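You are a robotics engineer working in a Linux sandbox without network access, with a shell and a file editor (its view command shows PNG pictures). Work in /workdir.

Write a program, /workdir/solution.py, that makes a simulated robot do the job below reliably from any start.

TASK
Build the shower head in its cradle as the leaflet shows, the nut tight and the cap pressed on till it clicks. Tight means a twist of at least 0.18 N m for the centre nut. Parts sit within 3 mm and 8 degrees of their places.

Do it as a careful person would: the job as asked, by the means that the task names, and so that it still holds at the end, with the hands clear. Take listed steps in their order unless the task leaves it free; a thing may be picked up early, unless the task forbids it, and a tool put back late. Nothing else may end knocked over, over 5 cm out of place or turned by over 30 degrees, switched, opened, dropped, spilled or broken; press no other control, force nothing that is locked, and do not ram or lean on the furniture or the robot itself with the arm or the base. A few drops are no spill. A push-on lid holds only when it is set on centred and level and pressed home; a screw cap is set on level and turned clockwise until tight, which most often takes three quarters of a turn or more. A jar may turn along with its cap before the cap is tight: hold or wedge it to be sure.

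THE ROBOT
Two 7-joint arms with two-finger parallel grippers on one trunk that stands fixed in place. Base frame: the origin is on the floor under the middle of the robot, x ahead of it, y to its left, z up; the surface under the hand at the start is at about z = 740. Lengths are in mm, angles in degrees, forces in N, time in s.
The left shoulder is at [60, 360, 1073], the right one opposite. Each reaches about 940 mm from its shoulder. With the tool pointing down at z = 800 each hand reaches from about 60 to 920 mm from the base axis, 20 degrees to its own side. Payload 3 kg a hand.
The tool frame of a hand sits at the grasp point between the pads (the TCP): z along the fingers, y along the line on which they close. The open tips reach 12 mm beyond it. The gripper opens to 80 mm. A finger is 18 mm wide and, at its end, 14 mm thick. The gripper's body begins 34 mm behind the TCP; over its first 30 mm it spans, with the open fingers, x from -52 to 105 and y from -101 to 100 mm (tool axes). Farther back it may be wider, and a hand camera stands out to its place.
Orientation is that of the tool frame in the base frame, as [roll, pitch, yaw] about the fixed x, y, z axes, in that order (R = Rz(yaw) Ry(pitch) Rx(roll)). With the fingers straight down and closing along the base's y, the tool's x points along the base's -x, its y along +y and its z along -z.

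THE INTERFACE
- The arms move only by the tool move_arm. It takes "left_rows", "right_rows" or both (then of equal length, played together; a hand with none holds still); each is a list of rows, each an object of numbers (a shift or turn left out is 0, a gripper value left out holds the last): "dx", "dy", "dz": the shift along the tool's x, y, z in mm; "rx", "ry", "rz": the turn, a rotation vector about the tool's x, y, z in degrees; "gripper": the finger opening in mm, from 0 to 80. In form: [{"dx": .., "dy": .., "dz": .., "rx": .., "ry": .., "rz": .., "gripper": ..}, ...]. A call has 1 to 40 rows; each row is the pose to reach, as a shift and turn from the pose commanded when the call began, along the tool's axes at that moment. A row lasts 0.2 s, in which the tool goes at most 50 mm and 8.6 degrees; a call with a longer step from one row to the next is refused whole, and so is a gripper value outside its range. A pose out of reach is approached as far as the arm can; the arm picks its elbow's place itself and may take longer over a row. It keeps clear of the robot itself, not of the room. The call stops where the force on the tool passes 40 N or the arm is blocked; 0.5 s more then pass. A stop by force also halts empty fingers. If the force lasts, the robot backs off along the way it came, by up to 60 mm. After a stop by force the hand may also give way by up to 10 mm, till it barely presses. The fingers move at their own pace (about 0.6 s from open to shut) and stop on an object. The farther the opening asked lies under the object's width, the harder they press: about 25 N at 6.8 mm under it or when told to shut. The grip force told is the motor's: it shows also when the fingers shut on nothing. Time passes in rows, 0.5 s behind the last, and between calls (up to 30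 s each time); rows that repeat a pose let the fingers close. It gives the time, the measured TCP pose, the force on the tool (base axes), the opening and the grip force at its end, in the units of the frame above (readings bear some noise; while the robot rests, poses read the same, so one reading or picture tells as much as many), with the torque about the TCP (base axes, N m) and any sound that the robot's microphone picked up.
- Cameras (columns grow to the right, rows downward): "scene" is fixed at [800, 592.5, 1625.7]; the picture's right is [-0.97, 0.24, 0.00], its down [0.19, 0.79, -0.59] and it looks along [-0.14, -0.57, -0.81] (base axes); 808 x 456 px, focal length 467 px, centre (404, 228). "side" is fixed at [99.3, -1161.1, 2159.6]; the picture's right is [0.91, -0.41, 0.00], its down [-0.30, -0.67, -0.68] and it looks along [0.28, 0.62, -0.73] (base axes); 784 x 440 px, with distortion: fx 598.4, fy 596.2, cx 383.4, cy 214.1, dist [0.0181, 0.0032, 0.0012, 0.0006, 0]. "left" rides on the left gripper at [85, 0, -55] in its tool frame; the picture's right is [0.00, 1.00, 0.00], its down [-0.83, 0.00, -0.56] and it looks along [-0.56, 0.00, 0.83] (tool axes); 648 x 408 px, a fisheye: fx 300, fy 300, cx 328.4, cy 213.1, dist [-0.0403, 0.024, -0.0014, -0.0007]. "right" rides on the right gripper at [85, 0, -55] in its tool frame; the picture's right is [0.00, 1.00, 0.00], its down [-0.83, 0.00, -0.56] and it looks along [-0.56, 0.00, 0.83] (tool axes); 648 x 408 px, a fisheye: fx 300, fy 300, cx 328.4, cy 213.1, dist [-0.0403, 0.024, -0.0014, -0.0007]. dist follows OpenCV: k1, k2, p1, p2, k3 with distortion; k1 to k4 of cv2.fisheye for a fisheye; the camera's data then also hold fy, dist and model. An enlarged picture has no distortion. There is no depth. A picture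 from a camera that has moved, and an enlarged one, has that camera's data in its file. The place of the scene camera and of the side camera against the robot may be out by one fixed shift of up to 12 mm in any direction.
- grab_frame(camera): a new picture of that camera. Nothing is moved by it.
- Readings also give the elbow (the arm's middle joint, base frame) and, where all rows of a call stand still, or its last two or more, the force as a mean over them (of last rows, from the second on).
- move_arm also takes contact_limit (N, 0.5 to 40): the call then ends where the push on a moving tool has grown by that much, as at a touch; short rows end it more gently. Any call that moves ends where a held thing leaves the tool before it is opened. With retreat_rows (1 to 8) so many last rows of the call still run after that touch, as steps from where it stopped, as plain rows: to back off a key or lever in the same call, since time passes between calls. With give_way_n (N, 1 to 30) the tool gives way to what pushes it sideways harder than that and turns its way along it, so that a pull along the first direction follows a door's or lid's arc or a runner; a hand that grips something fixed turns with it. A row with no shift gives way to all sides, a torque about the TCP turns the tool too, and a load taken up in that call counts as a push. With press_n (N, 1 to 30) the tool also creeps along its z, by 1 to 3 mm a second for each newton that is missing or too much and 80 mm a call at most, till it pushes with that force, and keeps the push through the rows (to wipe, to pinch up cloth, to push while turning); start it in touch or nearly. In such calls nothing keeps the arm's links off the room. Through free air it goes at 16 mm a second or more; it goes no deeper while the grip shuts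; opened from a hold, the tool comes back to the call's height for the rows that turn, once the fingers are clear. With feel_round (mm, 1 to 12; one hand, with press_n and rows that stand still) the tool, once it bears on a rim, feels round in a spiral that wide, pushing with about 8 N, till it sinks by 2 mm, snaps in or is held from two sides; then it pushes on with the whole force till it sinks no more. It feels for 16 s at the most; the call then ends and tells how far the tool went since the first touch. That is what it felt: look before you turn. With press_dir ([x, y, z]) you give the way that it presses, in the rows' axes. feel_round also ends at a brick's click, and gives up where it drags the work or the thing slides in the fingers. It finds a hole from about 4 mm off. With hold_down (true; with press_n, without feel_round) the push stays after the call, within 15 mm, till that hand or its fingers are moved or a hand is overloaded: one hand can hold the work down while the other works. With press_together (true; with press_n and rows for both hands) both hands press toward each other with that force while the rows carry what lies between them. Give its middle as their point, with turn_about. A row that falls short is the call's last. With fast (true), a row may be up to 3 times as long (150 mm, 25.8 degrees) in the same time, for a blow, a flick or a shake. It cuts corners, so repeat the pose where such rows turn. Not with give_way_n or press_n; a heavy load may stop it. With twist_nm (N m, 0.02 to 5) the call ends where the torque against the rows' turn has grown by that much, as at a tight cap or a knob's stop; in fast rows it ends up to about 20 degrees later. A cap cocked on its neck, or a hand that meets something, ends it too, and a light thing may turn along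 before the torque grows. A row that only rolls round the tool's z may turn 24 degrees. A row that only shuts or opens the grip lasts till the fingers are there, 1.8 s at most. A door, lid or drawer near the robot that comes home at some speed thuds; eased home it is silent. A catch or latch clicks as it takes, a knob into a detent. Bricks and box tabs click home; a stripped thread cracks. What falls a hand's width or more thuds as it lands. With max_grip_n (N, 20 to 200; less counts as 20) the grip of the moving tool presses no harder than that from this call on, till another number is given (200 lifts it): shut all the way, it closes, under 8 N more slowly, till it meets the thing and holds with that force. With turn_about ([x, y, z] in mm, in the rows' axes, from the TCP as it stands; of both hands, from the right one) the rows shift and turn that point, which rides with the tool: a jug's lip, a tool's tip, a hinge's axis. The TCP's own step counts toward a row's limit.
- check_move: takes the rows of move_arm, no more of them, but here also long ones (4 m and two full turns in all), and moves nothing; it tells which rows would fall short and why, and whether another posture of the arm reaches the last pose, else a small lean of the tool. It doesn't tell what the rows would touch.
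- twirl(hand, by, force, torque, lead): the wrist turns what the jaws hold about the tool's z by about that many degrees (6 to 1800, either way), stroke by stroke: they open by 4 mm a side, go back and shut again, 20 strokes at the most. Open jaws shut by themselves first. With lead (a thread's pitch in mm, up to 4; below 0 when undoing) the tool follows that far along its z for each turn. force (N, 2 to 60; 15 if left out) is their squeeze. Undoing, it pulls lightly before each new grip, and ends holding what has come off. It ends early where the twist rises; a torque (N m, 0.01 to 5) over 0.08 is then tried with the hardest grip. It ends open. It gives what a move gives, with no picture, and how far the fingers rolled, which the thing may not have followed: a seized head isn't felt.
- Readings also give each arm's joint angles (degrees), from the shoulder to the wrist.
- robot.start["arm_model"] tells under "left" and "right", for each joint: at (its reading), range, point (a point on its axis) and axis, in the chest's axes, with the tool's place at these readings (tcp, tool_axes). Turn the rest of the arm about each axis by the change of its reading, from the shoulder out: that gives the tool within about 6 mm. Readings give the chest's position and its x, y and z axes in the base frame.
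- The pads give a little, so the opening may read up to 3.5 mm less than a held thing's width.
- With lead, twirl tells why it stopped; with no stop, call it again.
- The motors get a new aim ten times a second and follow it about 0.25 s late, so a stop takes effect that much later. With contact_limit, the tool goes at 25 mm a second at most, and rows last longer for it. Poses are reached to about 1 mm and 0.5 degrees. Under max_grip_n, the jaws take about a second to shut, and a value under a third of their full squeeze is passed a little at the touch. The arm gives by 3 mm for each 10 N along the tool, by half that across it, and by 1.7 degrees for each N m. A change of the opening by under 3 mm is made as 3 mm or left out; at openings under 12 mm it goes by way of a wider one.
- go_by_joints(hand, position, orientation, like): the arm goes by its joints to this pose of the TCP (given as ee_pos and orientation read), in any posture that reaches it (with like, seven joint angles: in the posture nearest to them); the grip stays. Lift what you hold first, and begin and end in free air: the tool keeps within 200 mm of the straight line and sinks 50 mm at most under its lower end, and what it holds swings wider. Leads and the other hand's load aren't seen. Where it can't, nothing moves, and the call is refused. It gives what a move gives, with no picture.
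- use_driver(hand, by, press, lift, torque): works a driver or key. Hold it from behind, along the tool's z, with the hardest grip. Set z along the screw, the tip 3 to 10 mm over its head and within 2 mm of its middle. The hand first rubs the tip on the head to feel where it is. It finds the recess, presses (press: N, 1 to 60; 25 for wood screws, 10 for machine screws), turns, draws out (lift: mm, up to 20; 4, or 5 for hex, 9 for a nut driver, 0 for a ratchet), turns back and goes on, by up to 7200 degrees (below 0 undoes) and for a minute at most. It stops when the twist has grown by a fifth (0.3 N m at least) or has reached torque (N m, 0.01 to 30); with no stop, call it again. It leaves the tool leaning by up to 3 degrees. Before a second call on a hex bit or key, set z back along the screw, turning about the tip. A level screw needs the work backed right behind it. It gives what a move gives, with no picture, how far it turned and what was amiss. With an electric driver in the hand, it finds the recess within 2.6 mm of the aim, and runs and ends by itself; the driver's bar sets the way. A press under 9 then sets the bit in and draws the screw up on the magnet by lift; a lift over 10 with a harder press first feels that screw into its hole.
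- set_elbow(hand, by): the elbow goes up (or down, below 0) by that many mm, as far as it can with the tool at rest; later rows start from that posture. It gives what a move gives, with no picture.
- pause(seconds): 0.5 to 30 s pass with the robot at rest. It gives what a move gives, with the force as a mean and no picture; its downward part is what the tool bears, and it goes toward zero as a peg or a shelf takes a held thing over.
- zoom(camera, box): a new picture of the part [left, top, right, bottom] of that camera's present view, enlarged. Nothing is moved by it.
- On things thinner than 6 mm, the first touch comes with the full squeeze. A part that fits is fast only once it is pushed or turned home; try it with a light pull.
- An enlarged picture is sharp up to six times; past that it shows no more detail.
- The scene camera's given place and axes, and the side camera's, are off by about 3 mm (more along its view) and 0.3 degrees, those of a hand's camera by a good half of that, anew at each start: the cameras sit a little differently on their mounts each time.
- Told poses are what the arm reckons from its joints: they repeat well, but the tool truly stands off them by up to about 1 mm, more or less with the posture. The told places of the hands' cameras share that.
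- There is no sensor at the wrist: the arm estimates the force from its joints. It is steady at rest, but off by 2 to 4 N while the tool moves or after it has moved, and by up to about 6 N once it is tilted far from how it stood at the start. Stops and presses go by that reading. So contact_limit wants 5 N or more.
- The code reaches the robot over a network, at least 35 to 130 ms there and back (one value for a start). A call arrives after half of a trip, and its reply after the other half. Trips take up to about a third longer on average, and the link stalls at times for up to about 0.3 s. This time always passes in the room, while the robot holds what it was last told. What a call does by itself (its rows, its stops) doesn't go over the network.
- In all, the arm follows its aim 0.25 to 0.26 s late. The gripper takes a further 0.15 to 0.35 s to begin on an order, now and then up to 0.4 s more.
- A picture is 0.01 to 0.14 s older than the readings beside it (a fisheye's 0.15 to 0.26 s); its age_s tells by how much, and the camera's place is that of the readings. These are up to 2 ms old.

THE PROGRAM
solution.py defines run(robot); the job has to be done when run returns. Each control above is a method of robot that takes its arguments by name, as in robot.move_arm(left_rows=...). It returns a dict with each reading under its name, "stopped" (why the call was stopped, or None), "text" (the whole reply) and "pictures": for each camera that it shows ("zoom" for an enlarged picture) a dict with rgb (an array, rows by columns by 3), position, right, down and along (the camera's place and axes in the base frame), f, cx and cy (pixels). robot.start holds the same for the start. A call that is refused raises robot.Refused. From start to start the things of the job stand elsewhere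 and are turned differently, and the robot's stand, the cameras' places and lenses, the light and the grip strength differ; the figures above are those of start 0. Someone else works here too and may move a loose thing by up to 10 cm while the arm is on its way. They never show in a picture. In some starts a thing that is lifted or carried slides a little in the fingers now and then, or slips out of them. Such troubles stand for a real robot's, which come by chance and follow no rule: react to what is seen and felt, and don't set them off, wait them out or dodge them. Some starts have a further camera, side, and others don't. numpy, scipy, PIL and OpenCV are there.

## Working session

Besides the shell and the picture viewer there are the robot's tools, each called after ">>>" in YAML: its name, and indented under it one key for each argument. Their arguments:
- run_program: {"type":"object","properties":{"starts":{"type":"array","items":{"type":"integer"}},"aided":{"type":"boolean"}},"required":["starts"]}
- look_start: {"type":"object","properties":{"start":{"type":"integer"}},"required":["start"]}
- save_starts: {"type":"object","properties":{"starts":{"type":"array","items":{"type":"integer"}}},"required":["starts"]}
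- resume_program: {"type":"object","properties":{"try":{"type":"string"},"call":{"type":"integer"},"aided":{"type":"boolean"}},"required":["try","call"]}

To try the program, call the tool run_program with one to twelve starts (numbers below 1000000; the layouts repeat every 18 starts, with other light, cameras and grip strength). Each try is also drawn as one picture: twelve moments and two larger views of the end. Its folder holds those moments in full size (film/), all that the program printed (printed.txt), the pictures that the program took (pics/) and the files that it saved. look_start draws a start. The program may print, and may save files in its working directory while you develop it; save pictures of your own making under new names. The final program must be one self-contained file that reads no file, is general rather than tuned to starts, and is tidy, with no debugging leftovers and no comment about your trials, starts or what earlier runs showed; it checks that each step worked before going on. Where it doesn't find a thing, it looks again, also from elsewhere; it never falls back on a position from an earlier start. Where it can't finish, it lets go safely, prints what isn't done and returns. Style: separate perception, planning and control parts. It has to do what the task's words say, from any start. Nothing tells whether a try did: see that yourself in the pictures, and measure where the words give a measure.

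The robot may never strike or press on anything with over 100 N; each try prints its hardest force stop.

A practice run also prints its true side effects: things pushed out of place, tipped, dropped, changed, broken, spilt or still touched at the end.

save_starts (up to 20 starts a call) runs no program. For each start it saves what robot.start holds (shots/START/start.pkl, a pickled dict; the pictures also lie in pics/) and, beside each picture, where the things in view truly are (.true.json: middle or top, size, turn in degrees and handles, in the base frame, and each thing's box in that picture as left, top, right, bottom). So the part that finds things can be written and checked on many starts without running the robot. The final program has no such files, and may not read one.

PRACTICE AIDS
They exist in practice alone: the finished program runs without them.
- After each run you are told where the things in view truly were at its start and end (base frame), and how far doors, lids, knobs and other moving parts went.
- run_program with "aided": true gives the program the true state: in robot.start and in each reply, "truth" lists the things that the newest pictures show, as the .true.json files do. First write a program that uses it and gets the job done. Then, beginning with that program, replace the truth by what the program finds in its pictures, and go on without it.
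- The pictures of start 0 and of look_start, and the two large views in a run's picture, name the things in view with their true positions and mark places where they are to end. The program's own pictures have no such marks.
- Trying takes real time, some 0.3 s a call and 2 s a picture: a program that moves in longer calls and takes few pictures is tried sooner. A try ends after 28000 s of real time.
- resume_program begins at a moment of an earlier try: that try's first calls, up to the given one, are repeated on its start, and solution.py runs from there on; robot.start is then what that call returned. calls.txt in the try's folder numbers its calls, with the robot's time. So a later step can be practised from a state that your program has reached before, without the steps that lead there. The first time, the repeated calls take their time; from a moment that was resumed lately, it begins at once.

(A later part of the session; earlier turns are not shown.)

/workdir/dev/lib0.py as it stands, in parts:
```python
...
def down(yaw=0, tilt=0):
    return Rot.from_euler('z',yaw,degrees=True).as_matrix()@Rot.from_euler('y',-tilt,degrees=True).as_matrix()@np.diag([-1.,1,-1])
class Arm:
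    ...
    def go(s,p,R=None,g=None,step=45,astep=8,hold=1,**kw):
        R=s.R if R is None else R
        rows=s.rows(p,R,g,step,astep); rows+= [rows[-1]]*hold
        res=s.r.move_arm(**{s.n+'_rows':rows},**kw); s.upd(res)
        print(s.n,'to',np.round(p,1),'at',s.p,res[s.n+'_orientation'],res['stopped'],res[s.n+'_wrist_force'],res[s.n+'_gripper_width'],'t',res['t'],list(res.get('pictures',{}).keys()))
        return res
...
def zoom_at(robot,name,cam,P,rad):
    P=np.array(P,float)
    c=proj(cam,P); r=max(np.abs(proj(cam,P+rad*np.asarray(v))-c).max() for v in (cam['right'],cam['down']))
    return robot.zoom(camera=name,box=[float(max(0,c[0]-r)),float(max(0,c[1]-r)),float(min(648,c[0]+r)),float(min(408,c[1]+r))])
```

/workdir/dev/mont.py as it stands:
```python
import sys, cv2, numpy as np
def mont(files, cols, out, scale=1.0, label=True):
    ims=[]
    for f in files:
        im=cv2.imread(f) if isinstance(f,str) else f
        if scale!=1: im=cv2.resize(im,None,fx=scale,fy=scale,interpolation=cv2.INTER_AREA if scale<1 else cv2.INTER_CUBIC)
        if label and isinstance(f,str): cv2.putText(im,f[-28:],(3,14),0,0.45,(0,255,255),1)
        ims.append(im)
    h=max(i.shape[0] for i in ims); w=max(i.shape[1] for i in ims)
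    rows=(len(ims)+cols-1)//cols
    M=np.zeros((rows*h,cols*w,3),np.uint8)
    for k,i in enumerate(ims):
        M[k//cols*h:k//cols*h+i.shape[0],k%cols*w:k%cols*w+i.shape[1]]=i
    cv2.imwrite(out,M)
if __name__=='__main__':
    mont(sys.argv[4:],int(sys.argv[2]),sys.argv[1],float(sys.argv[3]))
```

View /workdir/view/a.png

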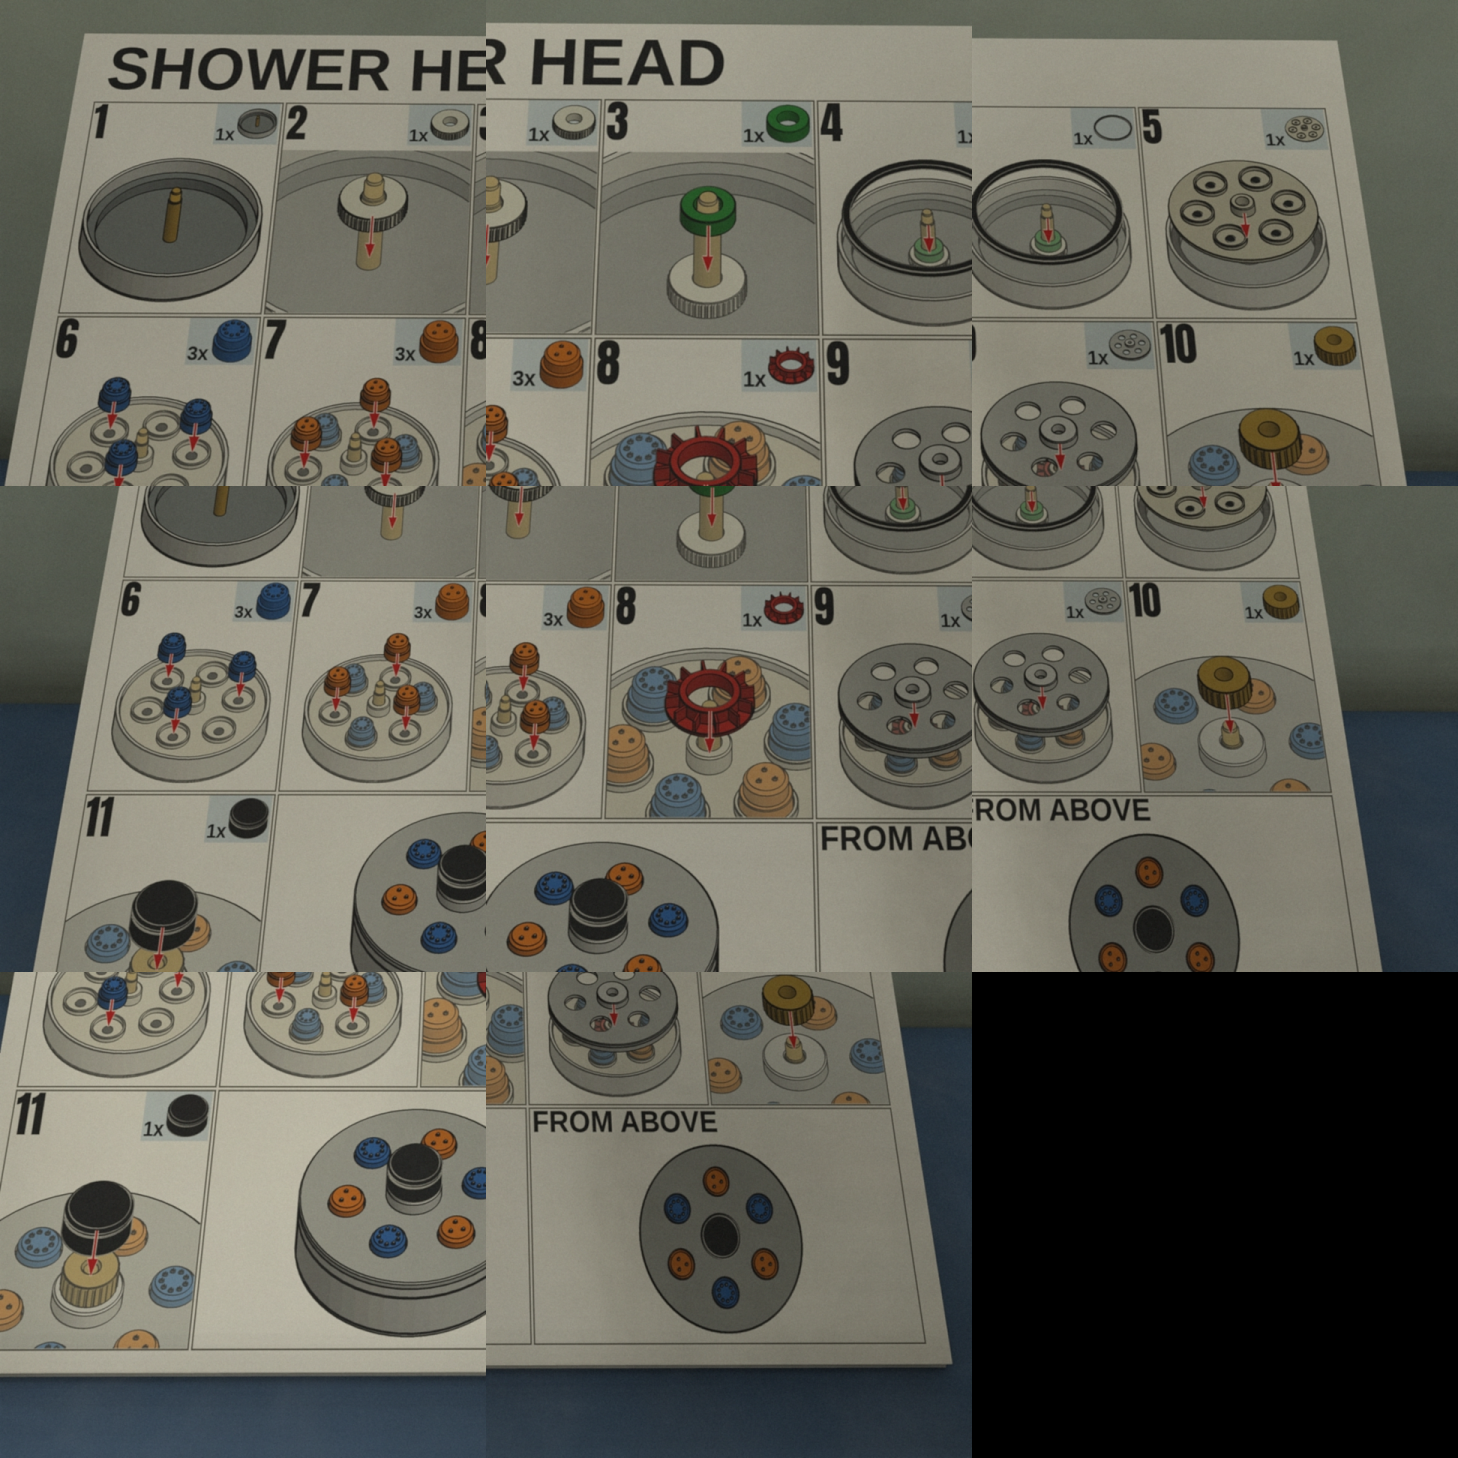

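View /workdir/view/b.png

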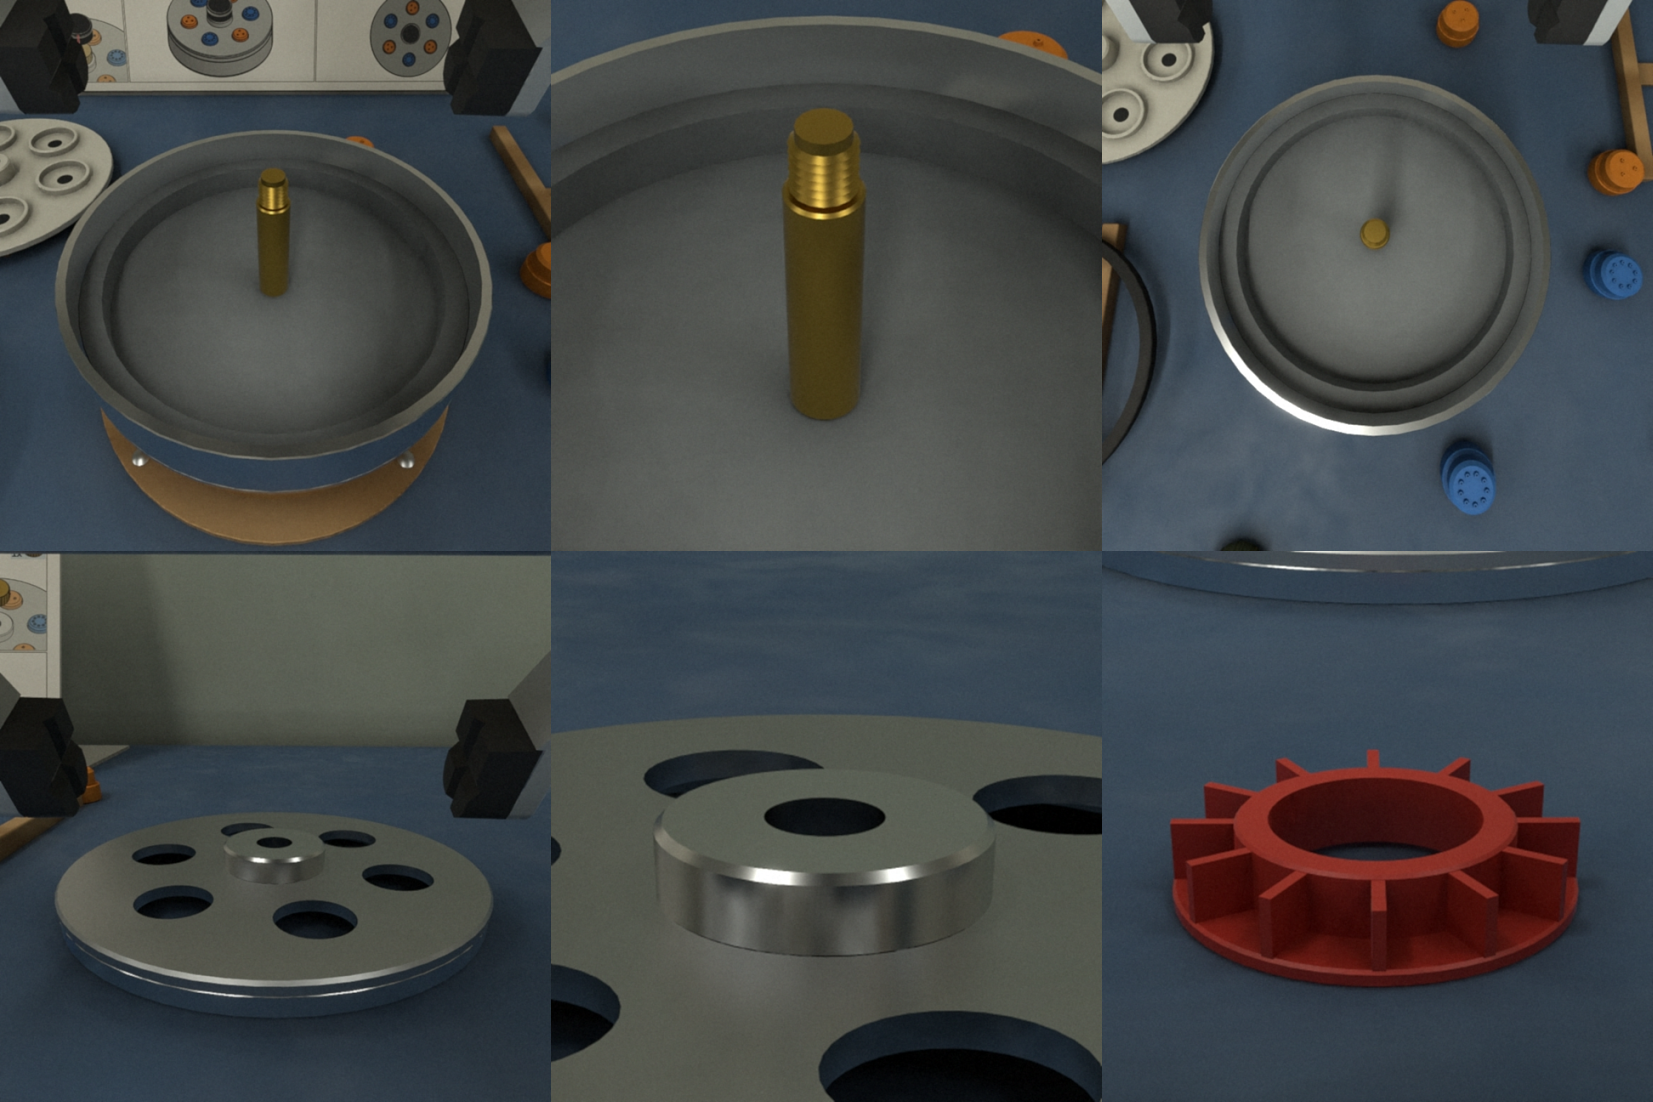

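View /workdir/view/c.png

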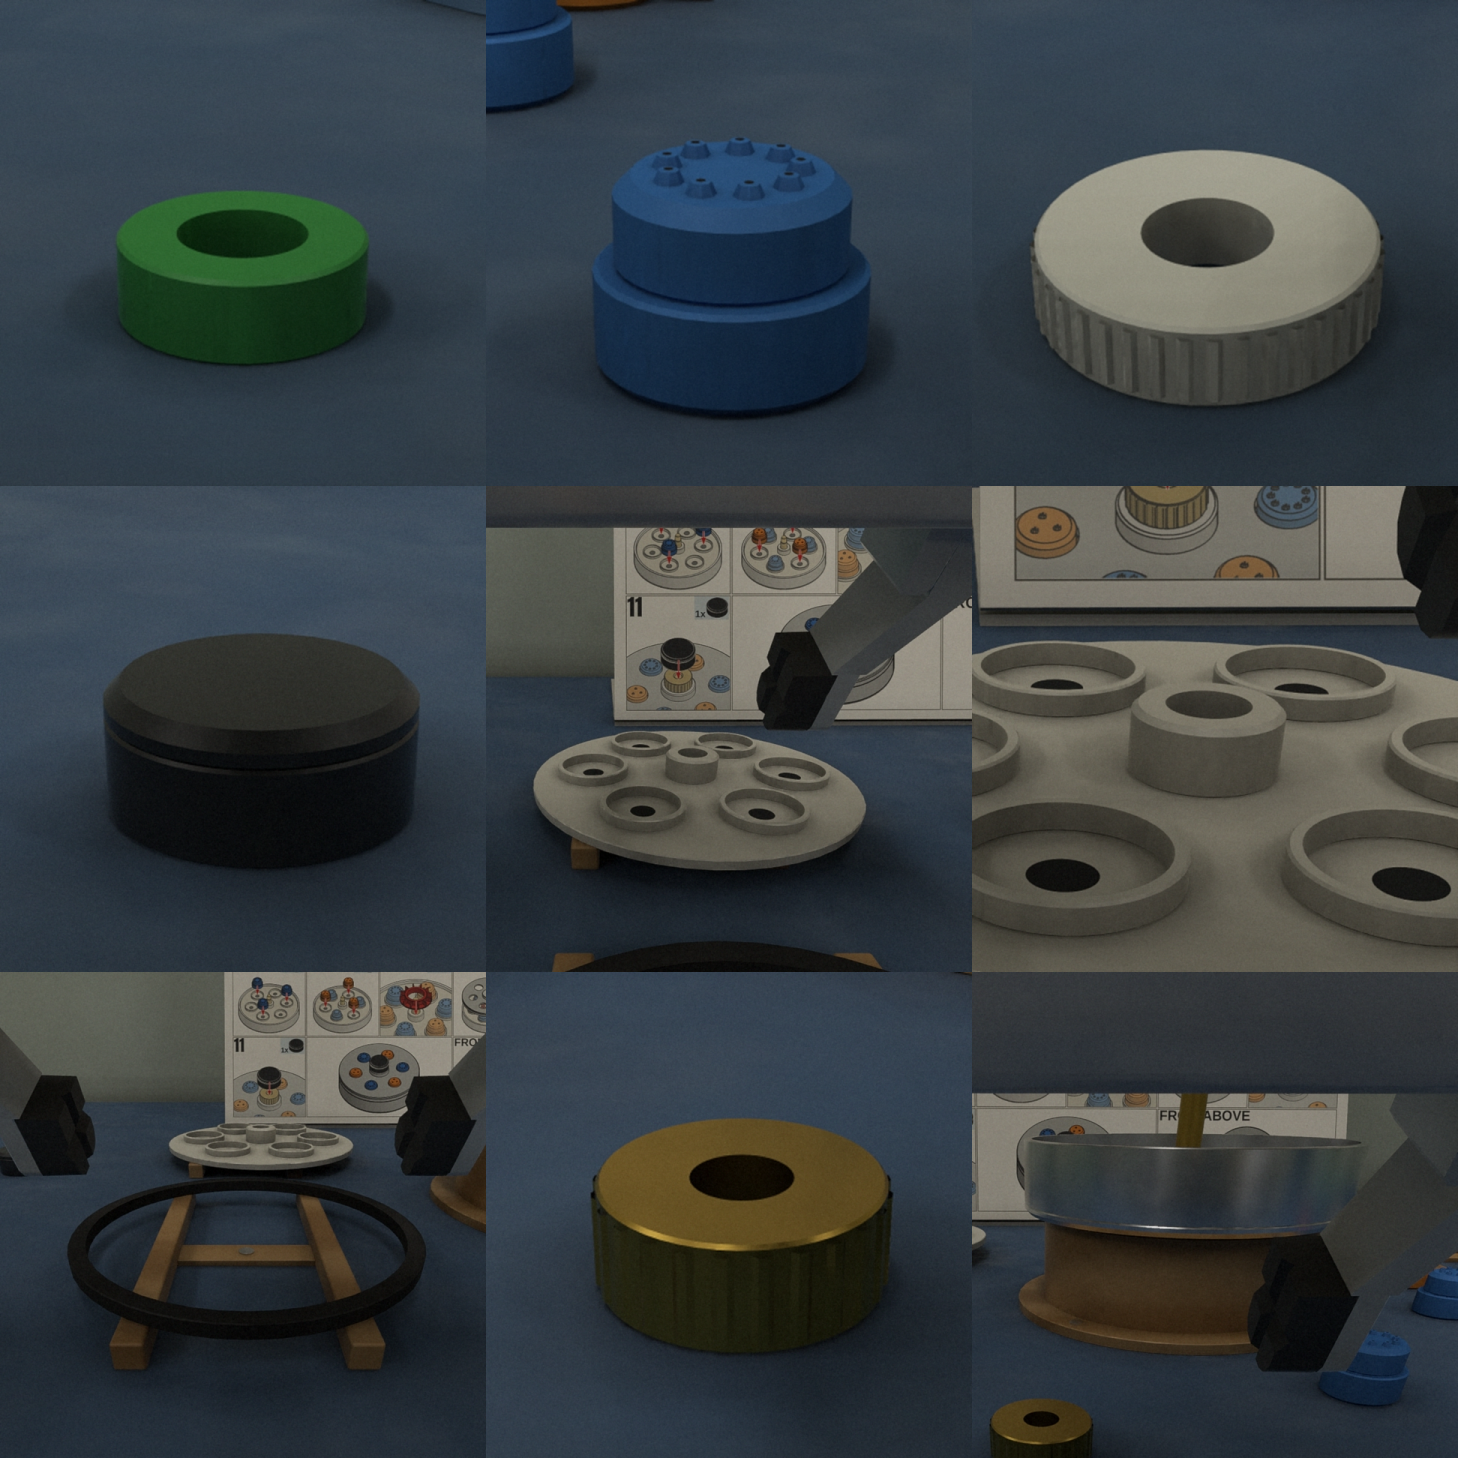

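```bash
cd /workdir; cat dev/lib0.py > solution.py; cat >> solution.py <<'E'
import pickle
DATA=[]
def shot(robot,A,tag,P,rad):
    cam=dict(position=A.p+A.R@[85,0,-55],right=A.R@[0,1,0],down=A.R@[-.828,0,-.561],along=A.R@[-.561,0,.828],model='fisheye',f=300,fy=300,cx=328.4,cy=213.1,dist=[-0.0403,0.024,-0.0014,-0.0007])
    z=zoom_at(robot,A.n,cam,P,rad)['pictures']['zoom']
    DATA.append(dict(tag=tag,hand=A.n,p=A.p.copy(),R=A.R.copy(),pic=z,P=P))
def view(robot,A,tag,P,rad,yaw,tilt,dist,elev):
    # camera at distance dist, elevation elev, azimuth behind
    R=down(yaw,tilt); e=math.radians(elev); a=math.radians(yaw)
    c=np.array(P)+dist*np.array([-math.cos(e)*math.cos(a),-math.cos(e)*math.sin(a),math.sin(e)])
    p=c-R@[85,0,-55]
    if np.linalg.norm(p[:2]-A.p[:2])>60:
        h=max(900,p[2],A.p[2])
        if A.p[2]<h-5: A.go([A.p[0],A.p[1],h],hold=0)
        A.go([p[0],p[1],h],R,hold=0)
    A.go(p,R,hold=2)
    shot(robot,A,tag,P,rad)
def run(robot):
    L=Arm(robot,'left'); R=Arm(robot,'right')
    L.go([400,350,1075],down(0))
    for A,parts,sg in ((R,[('strainer',[442,-160,745],24),('limiter',[535,-279,745],20),('turbine',[500,-365,745],32),('pod',[534,-179,750],22),('face',[710,-369,752],92)],1),
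                    (L,[('nut',[481,69,746],22),('seal',[585,195,753],88),('carrier',[769,183,757],88),('cap',[734,359,748],28)],-1)):
        for yaw,tilt,dist,elev in ((0,0,190,55),(60*sg,0,190,55),(-50*sg,0,190,55),(110*sg,0,190,55),(0,15,190,40),(0,-20,190,80),(30*sg,0,260,60)):
            view(robot,A,'housing',[650,0,815],95,yaw,tilt,dist,elev)
            shot(robot,A,'post',[650,0,825],32)
        for tag,P,rad in parts:
            big=rad>50
            view(robot,A,tag,P,rad,0,0,190 if big else 135,50)
            if big: shot(robot,A,tag+'hub',P,35)
            view(robot,A,tag,P,rad,0,-12,190 if big else 135,80)
            if big: shot(robot,A,tag+'hub',P,35)
        A.go([A.p[0],A.p[1],950])
        A.go([500,-300*sg,1000],down(0))
        for g in (80,30,0):
            A.go(A.p,g=g,hold=5)
            shot(robot,A,'fingers%d'%g,A.p,58 if g==80 else 35)
        A.go(A.p,g=80,hold=3)
    for d in [(0.3,0,0)]*6+[(-0.3,0,0)]*6+[(0,0.5,0)]*4+[(0,-0.5,0)]*4+[(0,0,0.5)]*4+[(0,0,0)]*2:
        r=robot.move_arm(left_rows=[dict(dx=d[0],dy=d[1],dz=d[2])]*2)
        print(d,r['left_ee_pos'],r['left_orientation'],r['left_wrist_force'],r['t'])
    r=robot.pause(seconds=3); print(r['left_ee_pos'],r['left_orientation'],r['left_wrist_force'],r['t'])
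    print(robot.check_move(right_rows=[dict(dx=-430,dz=240)]))
    pickle.dump(DATA,open('geo.pkl','wb'))
E
```

```text
(no output)
```

>>> run_program:
  starts: [0]

```text
start 0: the program ran to its end; ended at 174 s after 165 calls; force stops 0; side effects: none; picture: runs/004_start0/film.png
truly, at the start (base frame, mm): white strainer middle [442.0, -160.0, 744.0], turned -35.0 degrees; flow limiter middle [535.0, -279.0, 744.0], turned 124.0 degrees; rubber seal middle [585.0, 195.0, 753.0], turned -90.0 degrees; pod carrier middle [769.0, 183.0, 757.0], turned 177.0 degrees; rain pod middle [633.0, -140.0, 750.0], turned -41.0 degrees; mist pod middle [695.0, -151.0, 750.0], turned 25.0 degrees; rain pod middle [529.0, -50.0, 750.0], turned -95.0 degrees; mist pod middle [799.0, -56.0, 750.0], turned -168.0 degrees; rain pod middle [534.0, -179.0, 750.0], turned -86.0 degrees; mist pod middle [854.0, -237.0, 750.0], turned -92.0 degrees; pulse turbine middle [500.0, -365.0, 745.0], turned -149.0 degrees; spray face middle [710.0, -369.0, 750.0], turned 166.0 degrees; centre nut middle [481.0, 69.0, 746.0], turned -39.0 degrees; trim cap middle [734.0, 359.0, 748.0], turned -24.0 degrees; shower housing middle [650.0, 0.0, 796.0], turned -90.0 degrees
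truly, at the end (base frame, mm): white strainer middle [442.0, -160.0, 744.0], turned -35.0 degrees; flow limiter middle [535.0, -279.0, 744.0], turned 124.0 degrees; rubber seal middle [585.0, 195.0, 753.0], turned -90.0 degrees; pod carrier middle [769.0, 183.0, 757.0], turned 177.0 degrees; rain pod middle [633.0, -140.0, 750.0], turned -41.0 degrees; mist pod middle [695.0, -151.0, 750.0], turned 25.0 degrees; rain pod middle [529.0, -50.0, 750.0], turned -95.0 degrees; mist pod middle [799.0, -56.0, 750.0], turned -168.0 degrees; rain pod middle [534.0, -179.0, 750.0], turned -86.0 degrees; mist pod middle [854.0, -237.0, 750.0], turned -92.0 degrees; pulse turbine middle [500.0, -365.0, 745.0], turned -149.0 degrees; spray face middle [710.0, -369.0, 750.0], turned 166.0 degrees; centre nut middle [481.0, 69.0, 746.0], turned -39.0 degrees; trim cap middle [734.0, 359.0, 748.0], turned -24.0 degrees; shower housing middle [650.0, 0.0, 796.0], turned -90.0 degrees
0.3, 0, 0) [500.5, 299.6, 999.6] [-179.8, -0.1, -179.7] [1.4, 0.2, 1.0] 145.9
(0.3, 0, 0) [499.9, 299.9, 999.7] [-179.8, -0.1, -179.7] [1.9, 0.1, 1.3] 146.8
(0.3, 0, 0) [499.9, 299.9, 999.7] [-179.8, -0.1, -179.7] [1.9, -0.1, 1.3] 147.8
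(0.3, 0, 0) [499.9, 299.9, 999.7] [-179.8, -0.1, -179.7] [1.8, -0.1, 1.2] 148.8
(0.3, 0, 0) [498.6, 300.1, 999.7] [-179.8, -0.1, -179.7] [2.0, -0.6, 1.3] 149.8
(0.3, 0, 0) [498.6, 300.1, 999.6] [-179.8, -0.1, -179.7] [1.9, -0.7, 1.3] 150.8
(-0.3, 0, 0) [498.6, 300.1, 999.6] [-179.8, -0.1, -179.7] [1.9, -0.7, 1.3] 151.8
(-0.3, 0, 0) [499.6, 299.9, 999.6] [-179.8, -0.1, -179.7] [1.6, 0.0, 0.8] 152.8
(-0.3, 0, 0) [499.4, 299.9, 999.7] [-179.8, -0.1, -179.7] [1.7, -0.1, 1.0] 153.8
(-0.3, 0, 0) [500.0, 299.7, 999.8] [-179.8, -0.1, -179.7] [1.6, -0.2, 0.9] 154.8
(-0.3, 0, 0) [500.0, 299.7, 999.8] [-179.8, -0.1, -179.7] [1.6, -0.2, 1.1] 155.8
(-0.3, 0, 0) [500.4, 299.7, 999.8] [-179.8, -0.1, -179.7] [1.5, -0.1, 1.1] 156.8
(0, 0.5, 0) [500.7, 300.6, 999.9] [-179.8, -0.1, -179.7] [1.8, -1.0, 0.9] 157.8
(0, 0.5, 0) [500.7, 300.6, 999.9] [-179.8, -0.1, -179.7] [1.6, -1.0, 1.0] 158.8
(0, 0.5, 0) [500.8, 301.6, 999.9] [-179.8, -0.1, -179.7] [2.1, -1.4, 1.4] 159.7
(0, 0.5, 0) [500.8, 301.5, 999.9] [-179.8, -0.1, -179.7] [2.1, -1.2, 1.4] 160.7
(0, -0.5, 0) [500.8, 301.5, 999.9] [-179.8, -0.1, -179.7] [2.1, -1.2, 1.4] 161.7
(0, -0.5, 0) [500.6, 300.5, 999.9] [-179.8, -0.1, -179.7] [2.2, -0.4, 1.3] 162.7
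(0, -0.5, 0) [500.6, 300.5, 999.9] [-179.8, -0.1, -179.7] [2.4, -0.7, 1.4] 163.7
(0, -0.5, 0) [500.4, 299.5, 1000.0] [-179.8, -0.1, -179.7] [2.2, -0.4, 1.3] 164.7
(0, 0, 0.5) [500.4, 299.5, 1000.0] [-179.8, -0.1, -179.7] [2.2, -0.2, 1.3] 165.7
(0, 0, 0.5) [500.4, 299.6, 998.9] [-179.8, -0.1, -179.7] [2.2, -0.3, 1.9] 166.7
(0, 0, 0.5) [500.4, 299.6, 999.0] [-179.8, -0.1, -179.7] [2.1, -0.3, 1.9] 167.7
(0, 0, 0.5) [500.3, 299.4, 997.8] [-179.8, -0.1, -179.7] [1.9, -0.2, 2.1] 168.7
(0, 0, 0) [500.3, 299.4, 997.9] [-179.8, -0.1, -179.7] [2.0, -0.5, 1.9] 169.7
(0, 0, 0) [500.3, 299.4, 997.9] [-179.8, -0.1, -179.7] [2.2, -0.3, 2.2] 170.7
[500.3, 299.4, 997.9] [-179.8, -0.1, -179.7] [2.2, -0.4, 2.0] 174.3
{'stopped': None, 'text': 'right hand would fall short: row 1 (row 1: the arm is stretched; short by 78.0 mm and 0.0 degrees; no clear posture reaches the last pose from here)', 'right hand would fall short': 'row 1 (row 1: the arm is stretched; short by 78.0 mm and 0.0 degrees; no clear posture reaches the last pose from here)', 'pictures': {}}
```

```bash
cd /workdir; ls runs/004_start0; head -c 5000 runs/004_start0/printed.txt | cut -c1-120 | head -30; python3 - <<'E'
import sys,glob,cv2,pickle; sys.path.insert(0,'dev')
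from mont import mont
D=pickle.load(open('runs/004_start0/geo.pkl','rb'))
print([(i,d['tag']) for i,d in enumerate(D)])
ims=[cv2.rotate(d['pic']['rgb'][...,::-1],cv2.ROTATE_180) for d in D if d['tag'].startswith('fing')]
import numpy as np
ims=[(255*(i/255.)**0.55).astype(np.uint8) for i in ims]
mont(ims[:3],3,'view/a.png',0.8)
E
```

```text
calls.txt
film
film.png
geo.pkl
pics
printed.txt
solution.py
left to [ 400  350 1075] at [ 399.5  349.9 1074.2] [-179.9, 0.0, -180.0] None [2.0, -1.7, 1.2] 80.0 t 1.6 []
right to [ 626.     0.  1041.2] at [6.2560e+02 2.0000e-01 1.0415e+03] [-179.9, -0.2, 179.8] None [-1.6, 0.5, -0.7] 80.0 
right to [626.    0.  915.6] at [6.269e+02 1.000e-01 9.154e+02] [179.9, 0.0, -179.7] None [0.0, 0.5, -0.7] 80.0 t 5.4 []
right to [638.  -20.8 915.6] at [638.5 -21.1 915.7] [-180.0, 0.1, -120.1] None [-1.7, 0.5, -0.8] 80.0 t 8.2 []
right to [634.6  18.4 915.6] at [634.2  19.3 915.7] [179.7, 0.3, 130.1] None [-1.1, -0.2, -2.4] 80.0 t 12.2 []
right to [658.2 -22.5 915.6] at [658.  -23.5 915.3] [179.7, -0.1, -70.0] None [-1.3, -0.4, -0.9] 80.0 t 17.4 []
right to [600.8   0.  915.3] at [6.015e+02 5.000e-01 9.154e+02] [179.8, 15.0, 179.6] None [-0.9, -0.6, -1.4] 80.0 t 20.9
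right to [600.8   0.  906. ] at [ 6.003e+02 -4.000e-01  9.058e+02] [179.9, 14.9, -179.6] None [-2.2, -0.8, -0.9] 80.0 t 
right to [ 6.003e+02 -4.000e-01  9.214e+02] at [ 6.003e+02 -9.000e-01  9.211e+02] [179.9, 14.9, -179.6] None [-1.7, 0.4,
right to [678.1   0.  921.4] at [6.776e+02 3.000e-01 9.217e+02] [-179.6, -20.0, 179.8] None [0.0, -0.2, 0.1] 80.0 t 24.9
right to [678.1   0.  921.4] at [6.786e+02 2.000e-01 9.216e+02] [179.9, -19.9, 179.9] None [-0.6, -1.1, -0.4] 80.0 t 26.
right to [6.786e+02 2.000e-01 9.852e+02] at [6.784e+02 3.000e-01 9.852e+02] [179.9, -19.8, 179.9] None [-0.1, -0.8, -0.5
right to [611.  -22.5 985.2] at [610.8 -23.6 984.6] [-179.9, -0.2, -149.9] None [0.4, 0.3, -1.6] 80.0 t 29.0 []
right to [611.  -22.5 985.2] at [611.2 -21.4 985.9] [179.7, 0.1, -149.9] None [0.5, -0.5, -1.3] 80.0 t 30.2 []
right to [ 440.2 -160.   985.9] at [ 439.7 -160.4  984.5] [179.6, 0.3, 179.6] None [0.3, 0.4, -0.6] 80.0 t 32.0 []
right to [ 440.2 -160.   793.4] at [ 439.2 -160.6  794.4] [-179.6, 0.0, -179.9] None [-0.7, -1.0, -1.2] 80.0 t 34.0 []
right to [ 490.3 -160.   806.5] at [ 490.3 -160.   806.5] [-180.0, -12.3, -179.8] None [-1.5, -0.2, -0.9] 80.0 t 35.5 []
right to [ 490.3 -160.   900. ] at [ 491.1 -160.9  900. ] [179.9, -12.2, -179.9] None [-0.8, 0.2, -1.4] 80.0 t 36.8 []
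right to [ 533.2 -279.   900. ] at [ 533.3 -277.3  900.5] [-179.9, -0.2, -179.9] None [-0.1, -0.6, -1.3] 80.0 t 38.7 []
right to [ 533.2 -279.   793.4] at [ 533.2 -280.4  792.6] [180.0, 0.1, 180.0] None [-0.7, -0.5, -2.3] 80.0 t 41.0 []
right to [ 583.3 -279.   806.5] at [ 583.4 -279.1  807.6] [-179.9, -12.0, -179.9] None [-1.1, 0.3, -1.4] 80.0 t 42.5 []
right to [ 583.4 -279.1  900. ] at [ 582.8 -278.9  899.7] [-179.9, -11.8, -179.9] None [0.8, 0.4, -1.7] 80.0 t 43.8 []
right to [ 498.2 -365.   900. ] at [ 498.5 -365.1  899.8] [179.7, -0.1, 179.9] None [0.1, 1.0, -0.2] 80.0 t 45.2 []
right to [ 498.2 -365.   793.4] at [ 497.6 -365.3  793.6] [-180.0, 0.0, -180.0] None [-0.3, 0.1, -1.4] 80.0 t 46.8 []
right to [ 548.3 -365.   806.5] at [ 548.5 -364.6  806.4] [-179.8, -12.3, -179.9] None [-0.2, 0.6, -0.3] 80.0 t 48.3 []
right to [ 548.5 -364.6  900. ] at [ 548.7 -364.6  900.5] [-179.8, -12.2, -179.9] None [-1.3, 1.0, -0.2] 80.0 t 49.7 []
right to [ 532.2 -179.   900. ] at [ 532.8 -179.2  899. ] [-180.0, -0.1, 179.5] None [0.0, -0.4, -1.8] 80.0 t 51.3 []
right to [ 532.2 -179.   798.4] at [ 532.5 -178.7  798.6] [180.0, 0.3, -179.9] None [-0.3, -0.4, -0.1] 80.0 t 52.9 []
right to [ 582.3 -179.   811.5] at [ 582.1 -179.3  811.4] [179.7, -12.1, -179.7] None [-0.5, -0.4, -1.3] 80.0 t 54.4 []
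right to [ 582.1 -179.3  900. ] at [ 582.2 -178.6  900.4] [-179.9, -11.9, -179.7] None [-0.2, -0.6, -1.9] 80.0 t 55.5 []
[(0, 'housing'), (1, 'post'), (2, 'housing'), (3, 'post'), (4, 'housing'), (5, 'post'), (6, 'housing'), (7, 'post'), (8, 'housing'), (9, 'post'), (10, 'housing'), (11, 'post'), (12, 'housing'), (13, 'post'), (14, 'strainer'), (15, 'strainer'), (16, 'limiter'), (17, 'limiter'), (18, 'turbine'), (19, 'turbine'), (20, 'pod'), (21, 'pod'), (22, 'face'), (23, 'facehub'), (24, 'face'), (25, 'facehub'), (26, 'fingers80'), (27, 'fingers30'), (28, 'fingers0'), (29, 'housing'), (30, 'post'), (31, 'housing'), (32, 'post'), (33, 'housing'), (34, 'post'), (35, 'housing'), (36, 'post'), (37, 'housing'), (38, 'post'), (39, 'housing'), (40, 'post'), (41, 'housing'), (42, 'post'), (43, 'nut'), (44, 'nut'), (45, 'seal'), (46, 'sealhub'), (47, 'seal'), (48, 'sealhub'), (49, 'carrier'), (50, 'carrierhub'), (51, 'carrier'), (52, 'carrierhub'), (53, 'cap'), (54, 'cap'), (55, 'fingers80'), (56, 'fingers30'), (57, 'fingers0')]
```

View /workdir/view/a.png

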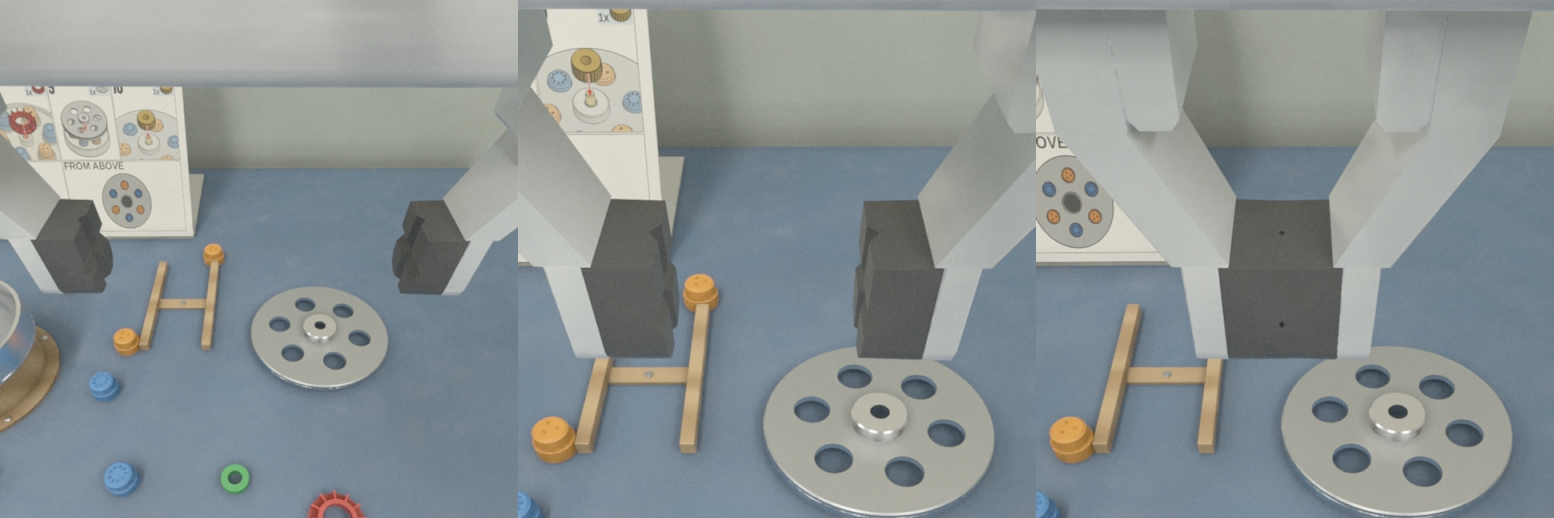

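```bash
cd /workdir; cat > dev/hough.py <<'E'
import sys,glob,cv2,pickle,numpy as np; sys.path.insert(0,'dev')
from mont import mont
from scipy.optimize import minimize
from scipy import ndimage as ndi
D=pickle.load(open('runs/004_start0/geo.pkl','rb'))
def prj(c,P):
    d=P-c['position']; z=d@c['along']
    return np.stack([c['f']*(d@c['right'])/z+c['cx'],c['f']*(d@c['down'])/z+c['cy']],-1)
def grad(c,s=1.2):
    im=np.sqrt(c['rgb'].astype(np.float32)/255+0.01)
    im=cv2.GaussianBlur(im,(0,0),s)
    return cv2.Sobel(im,-1,1,0)/8,cv2.Sobel(im,-1,0,1)/8
def hough(c,G,xy,rs,zs,n=90,cap=0.012):
    a=np.linspace(0,2*np.pi,n,endpoint=False)
    R,Z,A=np.meshgrid(rs,zs,a,indexing='xy')
    P=np.stack([xy[0]+R*np.cos(A),xy[1]+R*np.sin(A),Z],-1)
    u=prj(c,P); t=np.roll(u,1,2)-np.roll(u,-1,2); t/=np.linalg.norm(t,axis=-1,keepdims=True)+1e-9
    sh=u.shape[:3]
    mx=u[...,0].reshape(sh[0],-1).astype(np.float32); my=u[...,1].reshape(sh[0],-1).astype(np.float32)
    gx=cv2.remap(G[0],mx,my,cv2.INTER_LINEAR).reshape(sh+(3,)); gy=cv2.remap(G[1],mx,my,cv2.INTER_LINEAR).reshape(sh+(3,))
    gn=np.linalg.norm(gx*t[...,1:2]-gy*t[...,0:1],axis=-1); gt=np.linalg.norm(gx*t[...,0:1]+gy*t[...,1:2],axis=-1)
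    g=np.maximum(gn-2*gt,0)
    return (g/(g+cap)).mean(-1)
if __name__=='__main__':
  for tag,rmax,z0,z1,st in (('strainer',19,737,753,.1),('limiter',14,737,753,.1),('turbine',26,737,753,.1),('pod',16,737,764,.1),('nut',17,737,756,.1),('cap',21,737,760,.1),('seal',76,746,760,.15),('face',81,737,764,.15),('facehub',21,745,764,.1),('carrier',77,746,769,.15),('carrierhub',14,746,769,.1),('housing',82,775,825,.2),('post',7,778,850,.15)):
    V=[d for d in D if d['tag']==tag]
    if tag in('housing','post'): V=[V[0],V[4]]
    for d in V:
        c=d['pic']; G=grad(c); rs=np.arange(3 if rmax<60 else 58,rmax,st); zs=np.arange(z0,z1,st)
        G2=grad(c,3)
        def cost(x,G,k): return -(hough(c,G,x,rs[::k],zs[::k],48)**5).mean()**.2
        best=min(((cost(np.array(d['P'][:2])+[0,dy],G2,3),dy) for dy in np.arange(-3,3.1,.3)))[1]
        best=min(((cost(np.array(d['P'][:2])+[0,dy],G,2),dy) for dy in np.arange(best-.3,best+.31,.06)))[1]
        H=hough(c,G,np.array(d['P'][:2])+[0,best],rs,zs)
        mx=(ndi.maximum_filter(H,5)==H)&(H>0.2)
        pk=sorted([(H[i,j],rs[j],zs[i]) for i,j in zip(*np.nonzero(mx))],reverse=True)[:9]
        print(tag,round(best,2),' '.join('(%.1f,%.1f:%.2f)'%(r,z,h) for h,r,z in pk))
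E
python3 dev/hough.py
```

```text
strainer 1.02 (6.7,746.6:0.90) (17.5,746.1:0.87) (17.1,746.6:0.61) (3.6,742.3:0.41) (18.0,738.7:0.35) (6.4,738.9:0.31) (6.7,738.5:0.30) (17.4,737.4:0.30) (18.4,739.4:0.28)
strainer 1.5 (7.1,738.3:0.91) (18.6,737.6:0.90) (5.8,745.1:0.33) (5.9,744.7:0.33) (18.6,742.8:0.30) (7.6,743.6:0.29) (5.5,746.6:0.29) (16.1,746.5:0.29) (7.7,744.6:0.27)
limiter 0.78 (6.8,746.1:0.85) (13.0,745.6:0.74) (12.5,746.1:0.52) (13.0,737.2:0.36) (13.0,737.6:0.35) (3.6,741.9:0.32) (13.6,738.5:0.31) (7.2,737.6:0.29) (6.8,738.1:0.26)
limiter 1.26 (7.2,737.0:0.75) (13.4,737.0:0.48) (6.4,740.5:0.31) (12.5,741.1:0.29) (6.2,741.5:0.28) (12.3,741.9:0.27) (5.9,742.8:0.25) (5.7,743.8:0.24) (7.8,742.2:0.24)
turbine 0.96 (13.0,746.5:0.85) (17.1,746.2:0.68) (24.9,738.3:0.60) (16.7,746.6:0.55) (25.2,737.8:0.55) (24.5,738.8:0.48) (12.3,738.6:0.42) (12.9,737.7:0.39) (9.7,741.5:0.38)
turbine 1.38 (13.4,737.0:0.45) (14.3,737.0:0.39) (14.9,745.8:0.39) (17.5,737.1:0.34) (14.5,747.3:0.33) (14.3,747.9:0.32) (14.1,748.6:0.31) (17.1,738.5:0.31) (17.0,739.0:0.30)
pod 0.24 (12.1,756.1:0.73) (14.4,748.1:0.50) (10.2,758.0:0.43) (14.4,738.7:0.34) (13.8,748.5:0.33) (14.1,749.0:0.31) (12.4,749.1:0.30) (12.3,748.8:0.29) (14.3,737.6:0.29)
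pod 0.72 (15.5,737.5:0.73) (13.0,746.7:0.62) (11.0,748.7:0.47) (15.0,739.8:0.43) (12.8,741.3:0.36) (13.1,740.0:0.34) (13.4,744.8:0.33) (13.2,749.6:0.32) (10.3,751.9:0.26)
nut -1.02 (5.2,750.4:0.92) (14.6,749.9:0.80) (14.2,750.5:0.74) (15.1,749.4:0.46) (4.3,749.1:0.31) (15.1,739.4:0.28) (3.7,752.3:0.28) (15.0,751.7:0.28) (3.7,748.5:0.28)
nut -1.32 (5.0,754.4:0.87) (14.1,753.6:0.74) (13.8,754.2:0.63) (14.6,751.4:0.47) (14.5,751.7:0.47) (4.8,751.8:0.43) (4.6,750.3:0.39) (4.4,749.2:0.38) (4.5,749.6:0.36)
cap -1.68 (18.3,753.1:0.64) (18.9,752.4:0.45) (16.4,755.0:0.42) (18.6,751.0:0.33) (18.7,751.3:0.33) (18.3,739.5:0.30) (18.5,739.9:0.28) (18.9,740.7:0.27) (17.7,749.5:0.27)
cap -1.68 (17.6,758.8:0.69) (17.5,759.2:0.69) (19.0,754.2:0.25) (17.6,755.3:0.24) (17.6,755.8:0.23) (19.6,752.5:0.22)
seal -1.38 (71.5,754.4:0.76) (72.2,753.3:0.73) (64.6,749.9:0.62) (64.9,754.8:0.61) (71.3,749.1:0.46) (71.5,749.6:0.46) (68.5,746.0:0.43) (66.2,758.9:0.41) (61.6,752.7:0.36)
seal -1.62 (62.6,756.2:0.84) (69.2,759.9:0.76) (64.1,752.6:0.76) (64.3,752.0:0.76) (64.0,753.2:0.75) (63.1,759.9:0.75) (64.4,747.3:0.44) (71.3,751.2:0.33) (71.5,750.6:0.32)
face 1.08 (80.0,746.0:0.83) (79.0,747.2:0.74) (71.8,753.2:0.25) (80.6,740.7:0.24) (80.6,740.1:0.24) (80.3,738.5:0.23) (69.7,754.7:0.23) (78.4,738.6:0.21) (64.3,758.7:0.21)
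face 2.04 (80.9,741.9:0.58) (80.9,744.8:0.57) (77.0,760.5:0.34) (70.7,759.2:0.30) (74.2,759.8:0.29) (73.7,761.1:0.29) (72.7,758.3:0.27) (72.1,759.9:0.27) (71.0,762.5:0.26)
facehub 0.96 (6.9,756.5:0.94) (18.4,756.5:0.70) (19.5,755.3:0.64) (5.8,758.0:0.41) (5.8,754.8:0.34) (19.6,747.8:0.33) (3.5,752.1:0.32) (3.2,751.6:0.32) (4.2,759.8:0.31)
facehub 1.68 (7.3,745.0:0.83) (19.8,746.7:0.45) (6.5,748.8:0.37) (20.4,745.0:0.35) (20.7,745.0:0.35) (6.2,750.4:0.31) (8.0,750.3:0.30) (6.0,751.4:0.30) (5.6,753.2:0.26)
carrier -2.04 (71.8,752.7:0.89) (71.2,746.4:0.37) (76.3,748.5:0.36) (66.4,757.8:0.33) (62.3,761.0:0.33) (60.7,762.0:0.32) (64.0,759.8:0.32) (64.7,759.2:0.32) (58.4,763.8:0.30)
carrier -2.22 (70.4,756.2:0.91) (70.3,756.6:0.91) (68.5,765.6:0.42)
carrierhub -2.1 (6.6,763.8:0.89) (11.7,762.7:0.55) (10.7,763.8:0.49) (5.9,764.8:0.43) (3.9,760.2:0.36) (8.4,766.4:0.35) (4.8,766.0:0.31) (9.8,760.1:0.31) (4.3,753.3:0.30)
carrierhub -1.86 (6.5,767.2:0.91) (6.1,763.5:0.65) (11.5,766.3:0.55) (11.3,763.9:0.55) (5.5,759.8:0.54) (10.5,767.6:0.50) (10.6,767.1:0.50) (6.0,760.5:0.49) (6.2,756.1:0.48)
housing 0.54 (75.8,812.0:0.81) (79.4,811.8:0.77) (78.8,812.6:0.73) (76.0,815.2:0.63) (67.2,797.6:0.59) (79.2,808.4:0.55) (76.2,797.2:0.55) (74.6,816.6:0.55) (72.0,818.8:0.53)
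housing 0.24 (79.0,812.4:0.84) (75.4,812.8:0.84) (75.6,814.2:0.71) (78.4,810.6:0.65) (66.8,798.2:0.53) (70.8,818.0:0.42) (73.2,800.4:0.41) (70.0,795.8:0.41) (65.8,787.0:0.39)
post 0.42 (4.0,843.8:0.63) (6.0,831.8:0.58) (4.6,842.8:0.50) (4.2,832.0:0.50) (5.8,833.0:0.49) (5.5,832.4:0.47) (4.5,831.2:0.47) (4.9,833.0:0.46) (4.2,830.6:0.43)
post 0.12 (4.0,844.4:0.72) (6.0,832.6:0.52) (4.6,833.5:0.45) (5.1,832.7:0.44) (5.8,833.5:0.42) (3.4,832.6:0.40) (4.2,832.1:0.39) (4.9,831.7:0.39) (6.1,786.5:0.39)
```

```bash
cd /workdir; python3 - <<'E'
import sys,glob,cv2,pickle; sys.path.insert(0,'dev')
from mont import mont
import numpy as np
from scipy.spatial.transform import Rotation as Rot
D=pickle.load(open('runs/004_start0/geo.pkl','rb'))
for h in ('right','left'):
    O=np.array([d['R'].T@(d['pic']['position']-d['p']) for d in D if d['hand']==h]); print(h,O.mean(0),O.std(0))
    A=np.array([d['R'].T@np.array([d['pic'][k] for k in('right','down','along')]).T for d in D if d['hand']==h]); print(A.mean(0).round(4),A.std(0).max())
g=lambda i:(255*(cv2.rotate(D[i]['pic']['rgb'][...,::-1],cv2.ROTATE_180)/255.)**0.6).astype(np.uint8)
mont([cv2.resize(g(0)[90:330,200:440],None,fx=2.7,fy=2.7,interpolation=cv2.INTER_CUBIC),g(9),cv2.resize(g(45)[330:570,200:440],None,fx=2.7,fy=2.7,interpolation=cv2.INTER_CUBIC)],3,'view/a.png',0.8)
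E
```

```text
right [ 84.87394981  -0.17522862 -54.48684399] [0.21588838 0.12822368 0.17309667]
[[-2.000e-04 -8.271e-01 -5.621e-01]
 [ 1.000e+00 -7.000e-04  6.000e-04]
 [-9.000e-04 -5.621e-01  8.271e-01]] 0.0006220046962153854
left [ 85.51125401  -0.86646447 -55.0678079 ] [0.49070207 0.41357984 0.28234427]
[[ 0.000e+00 -8.272e-01 -5.620e-01]
 [ 1.000e+00 -4.000e-04  7.000e-04]
 [-8.000e-04 -5.620e-01  8.272e-01]] 0.0007181346971338884
```

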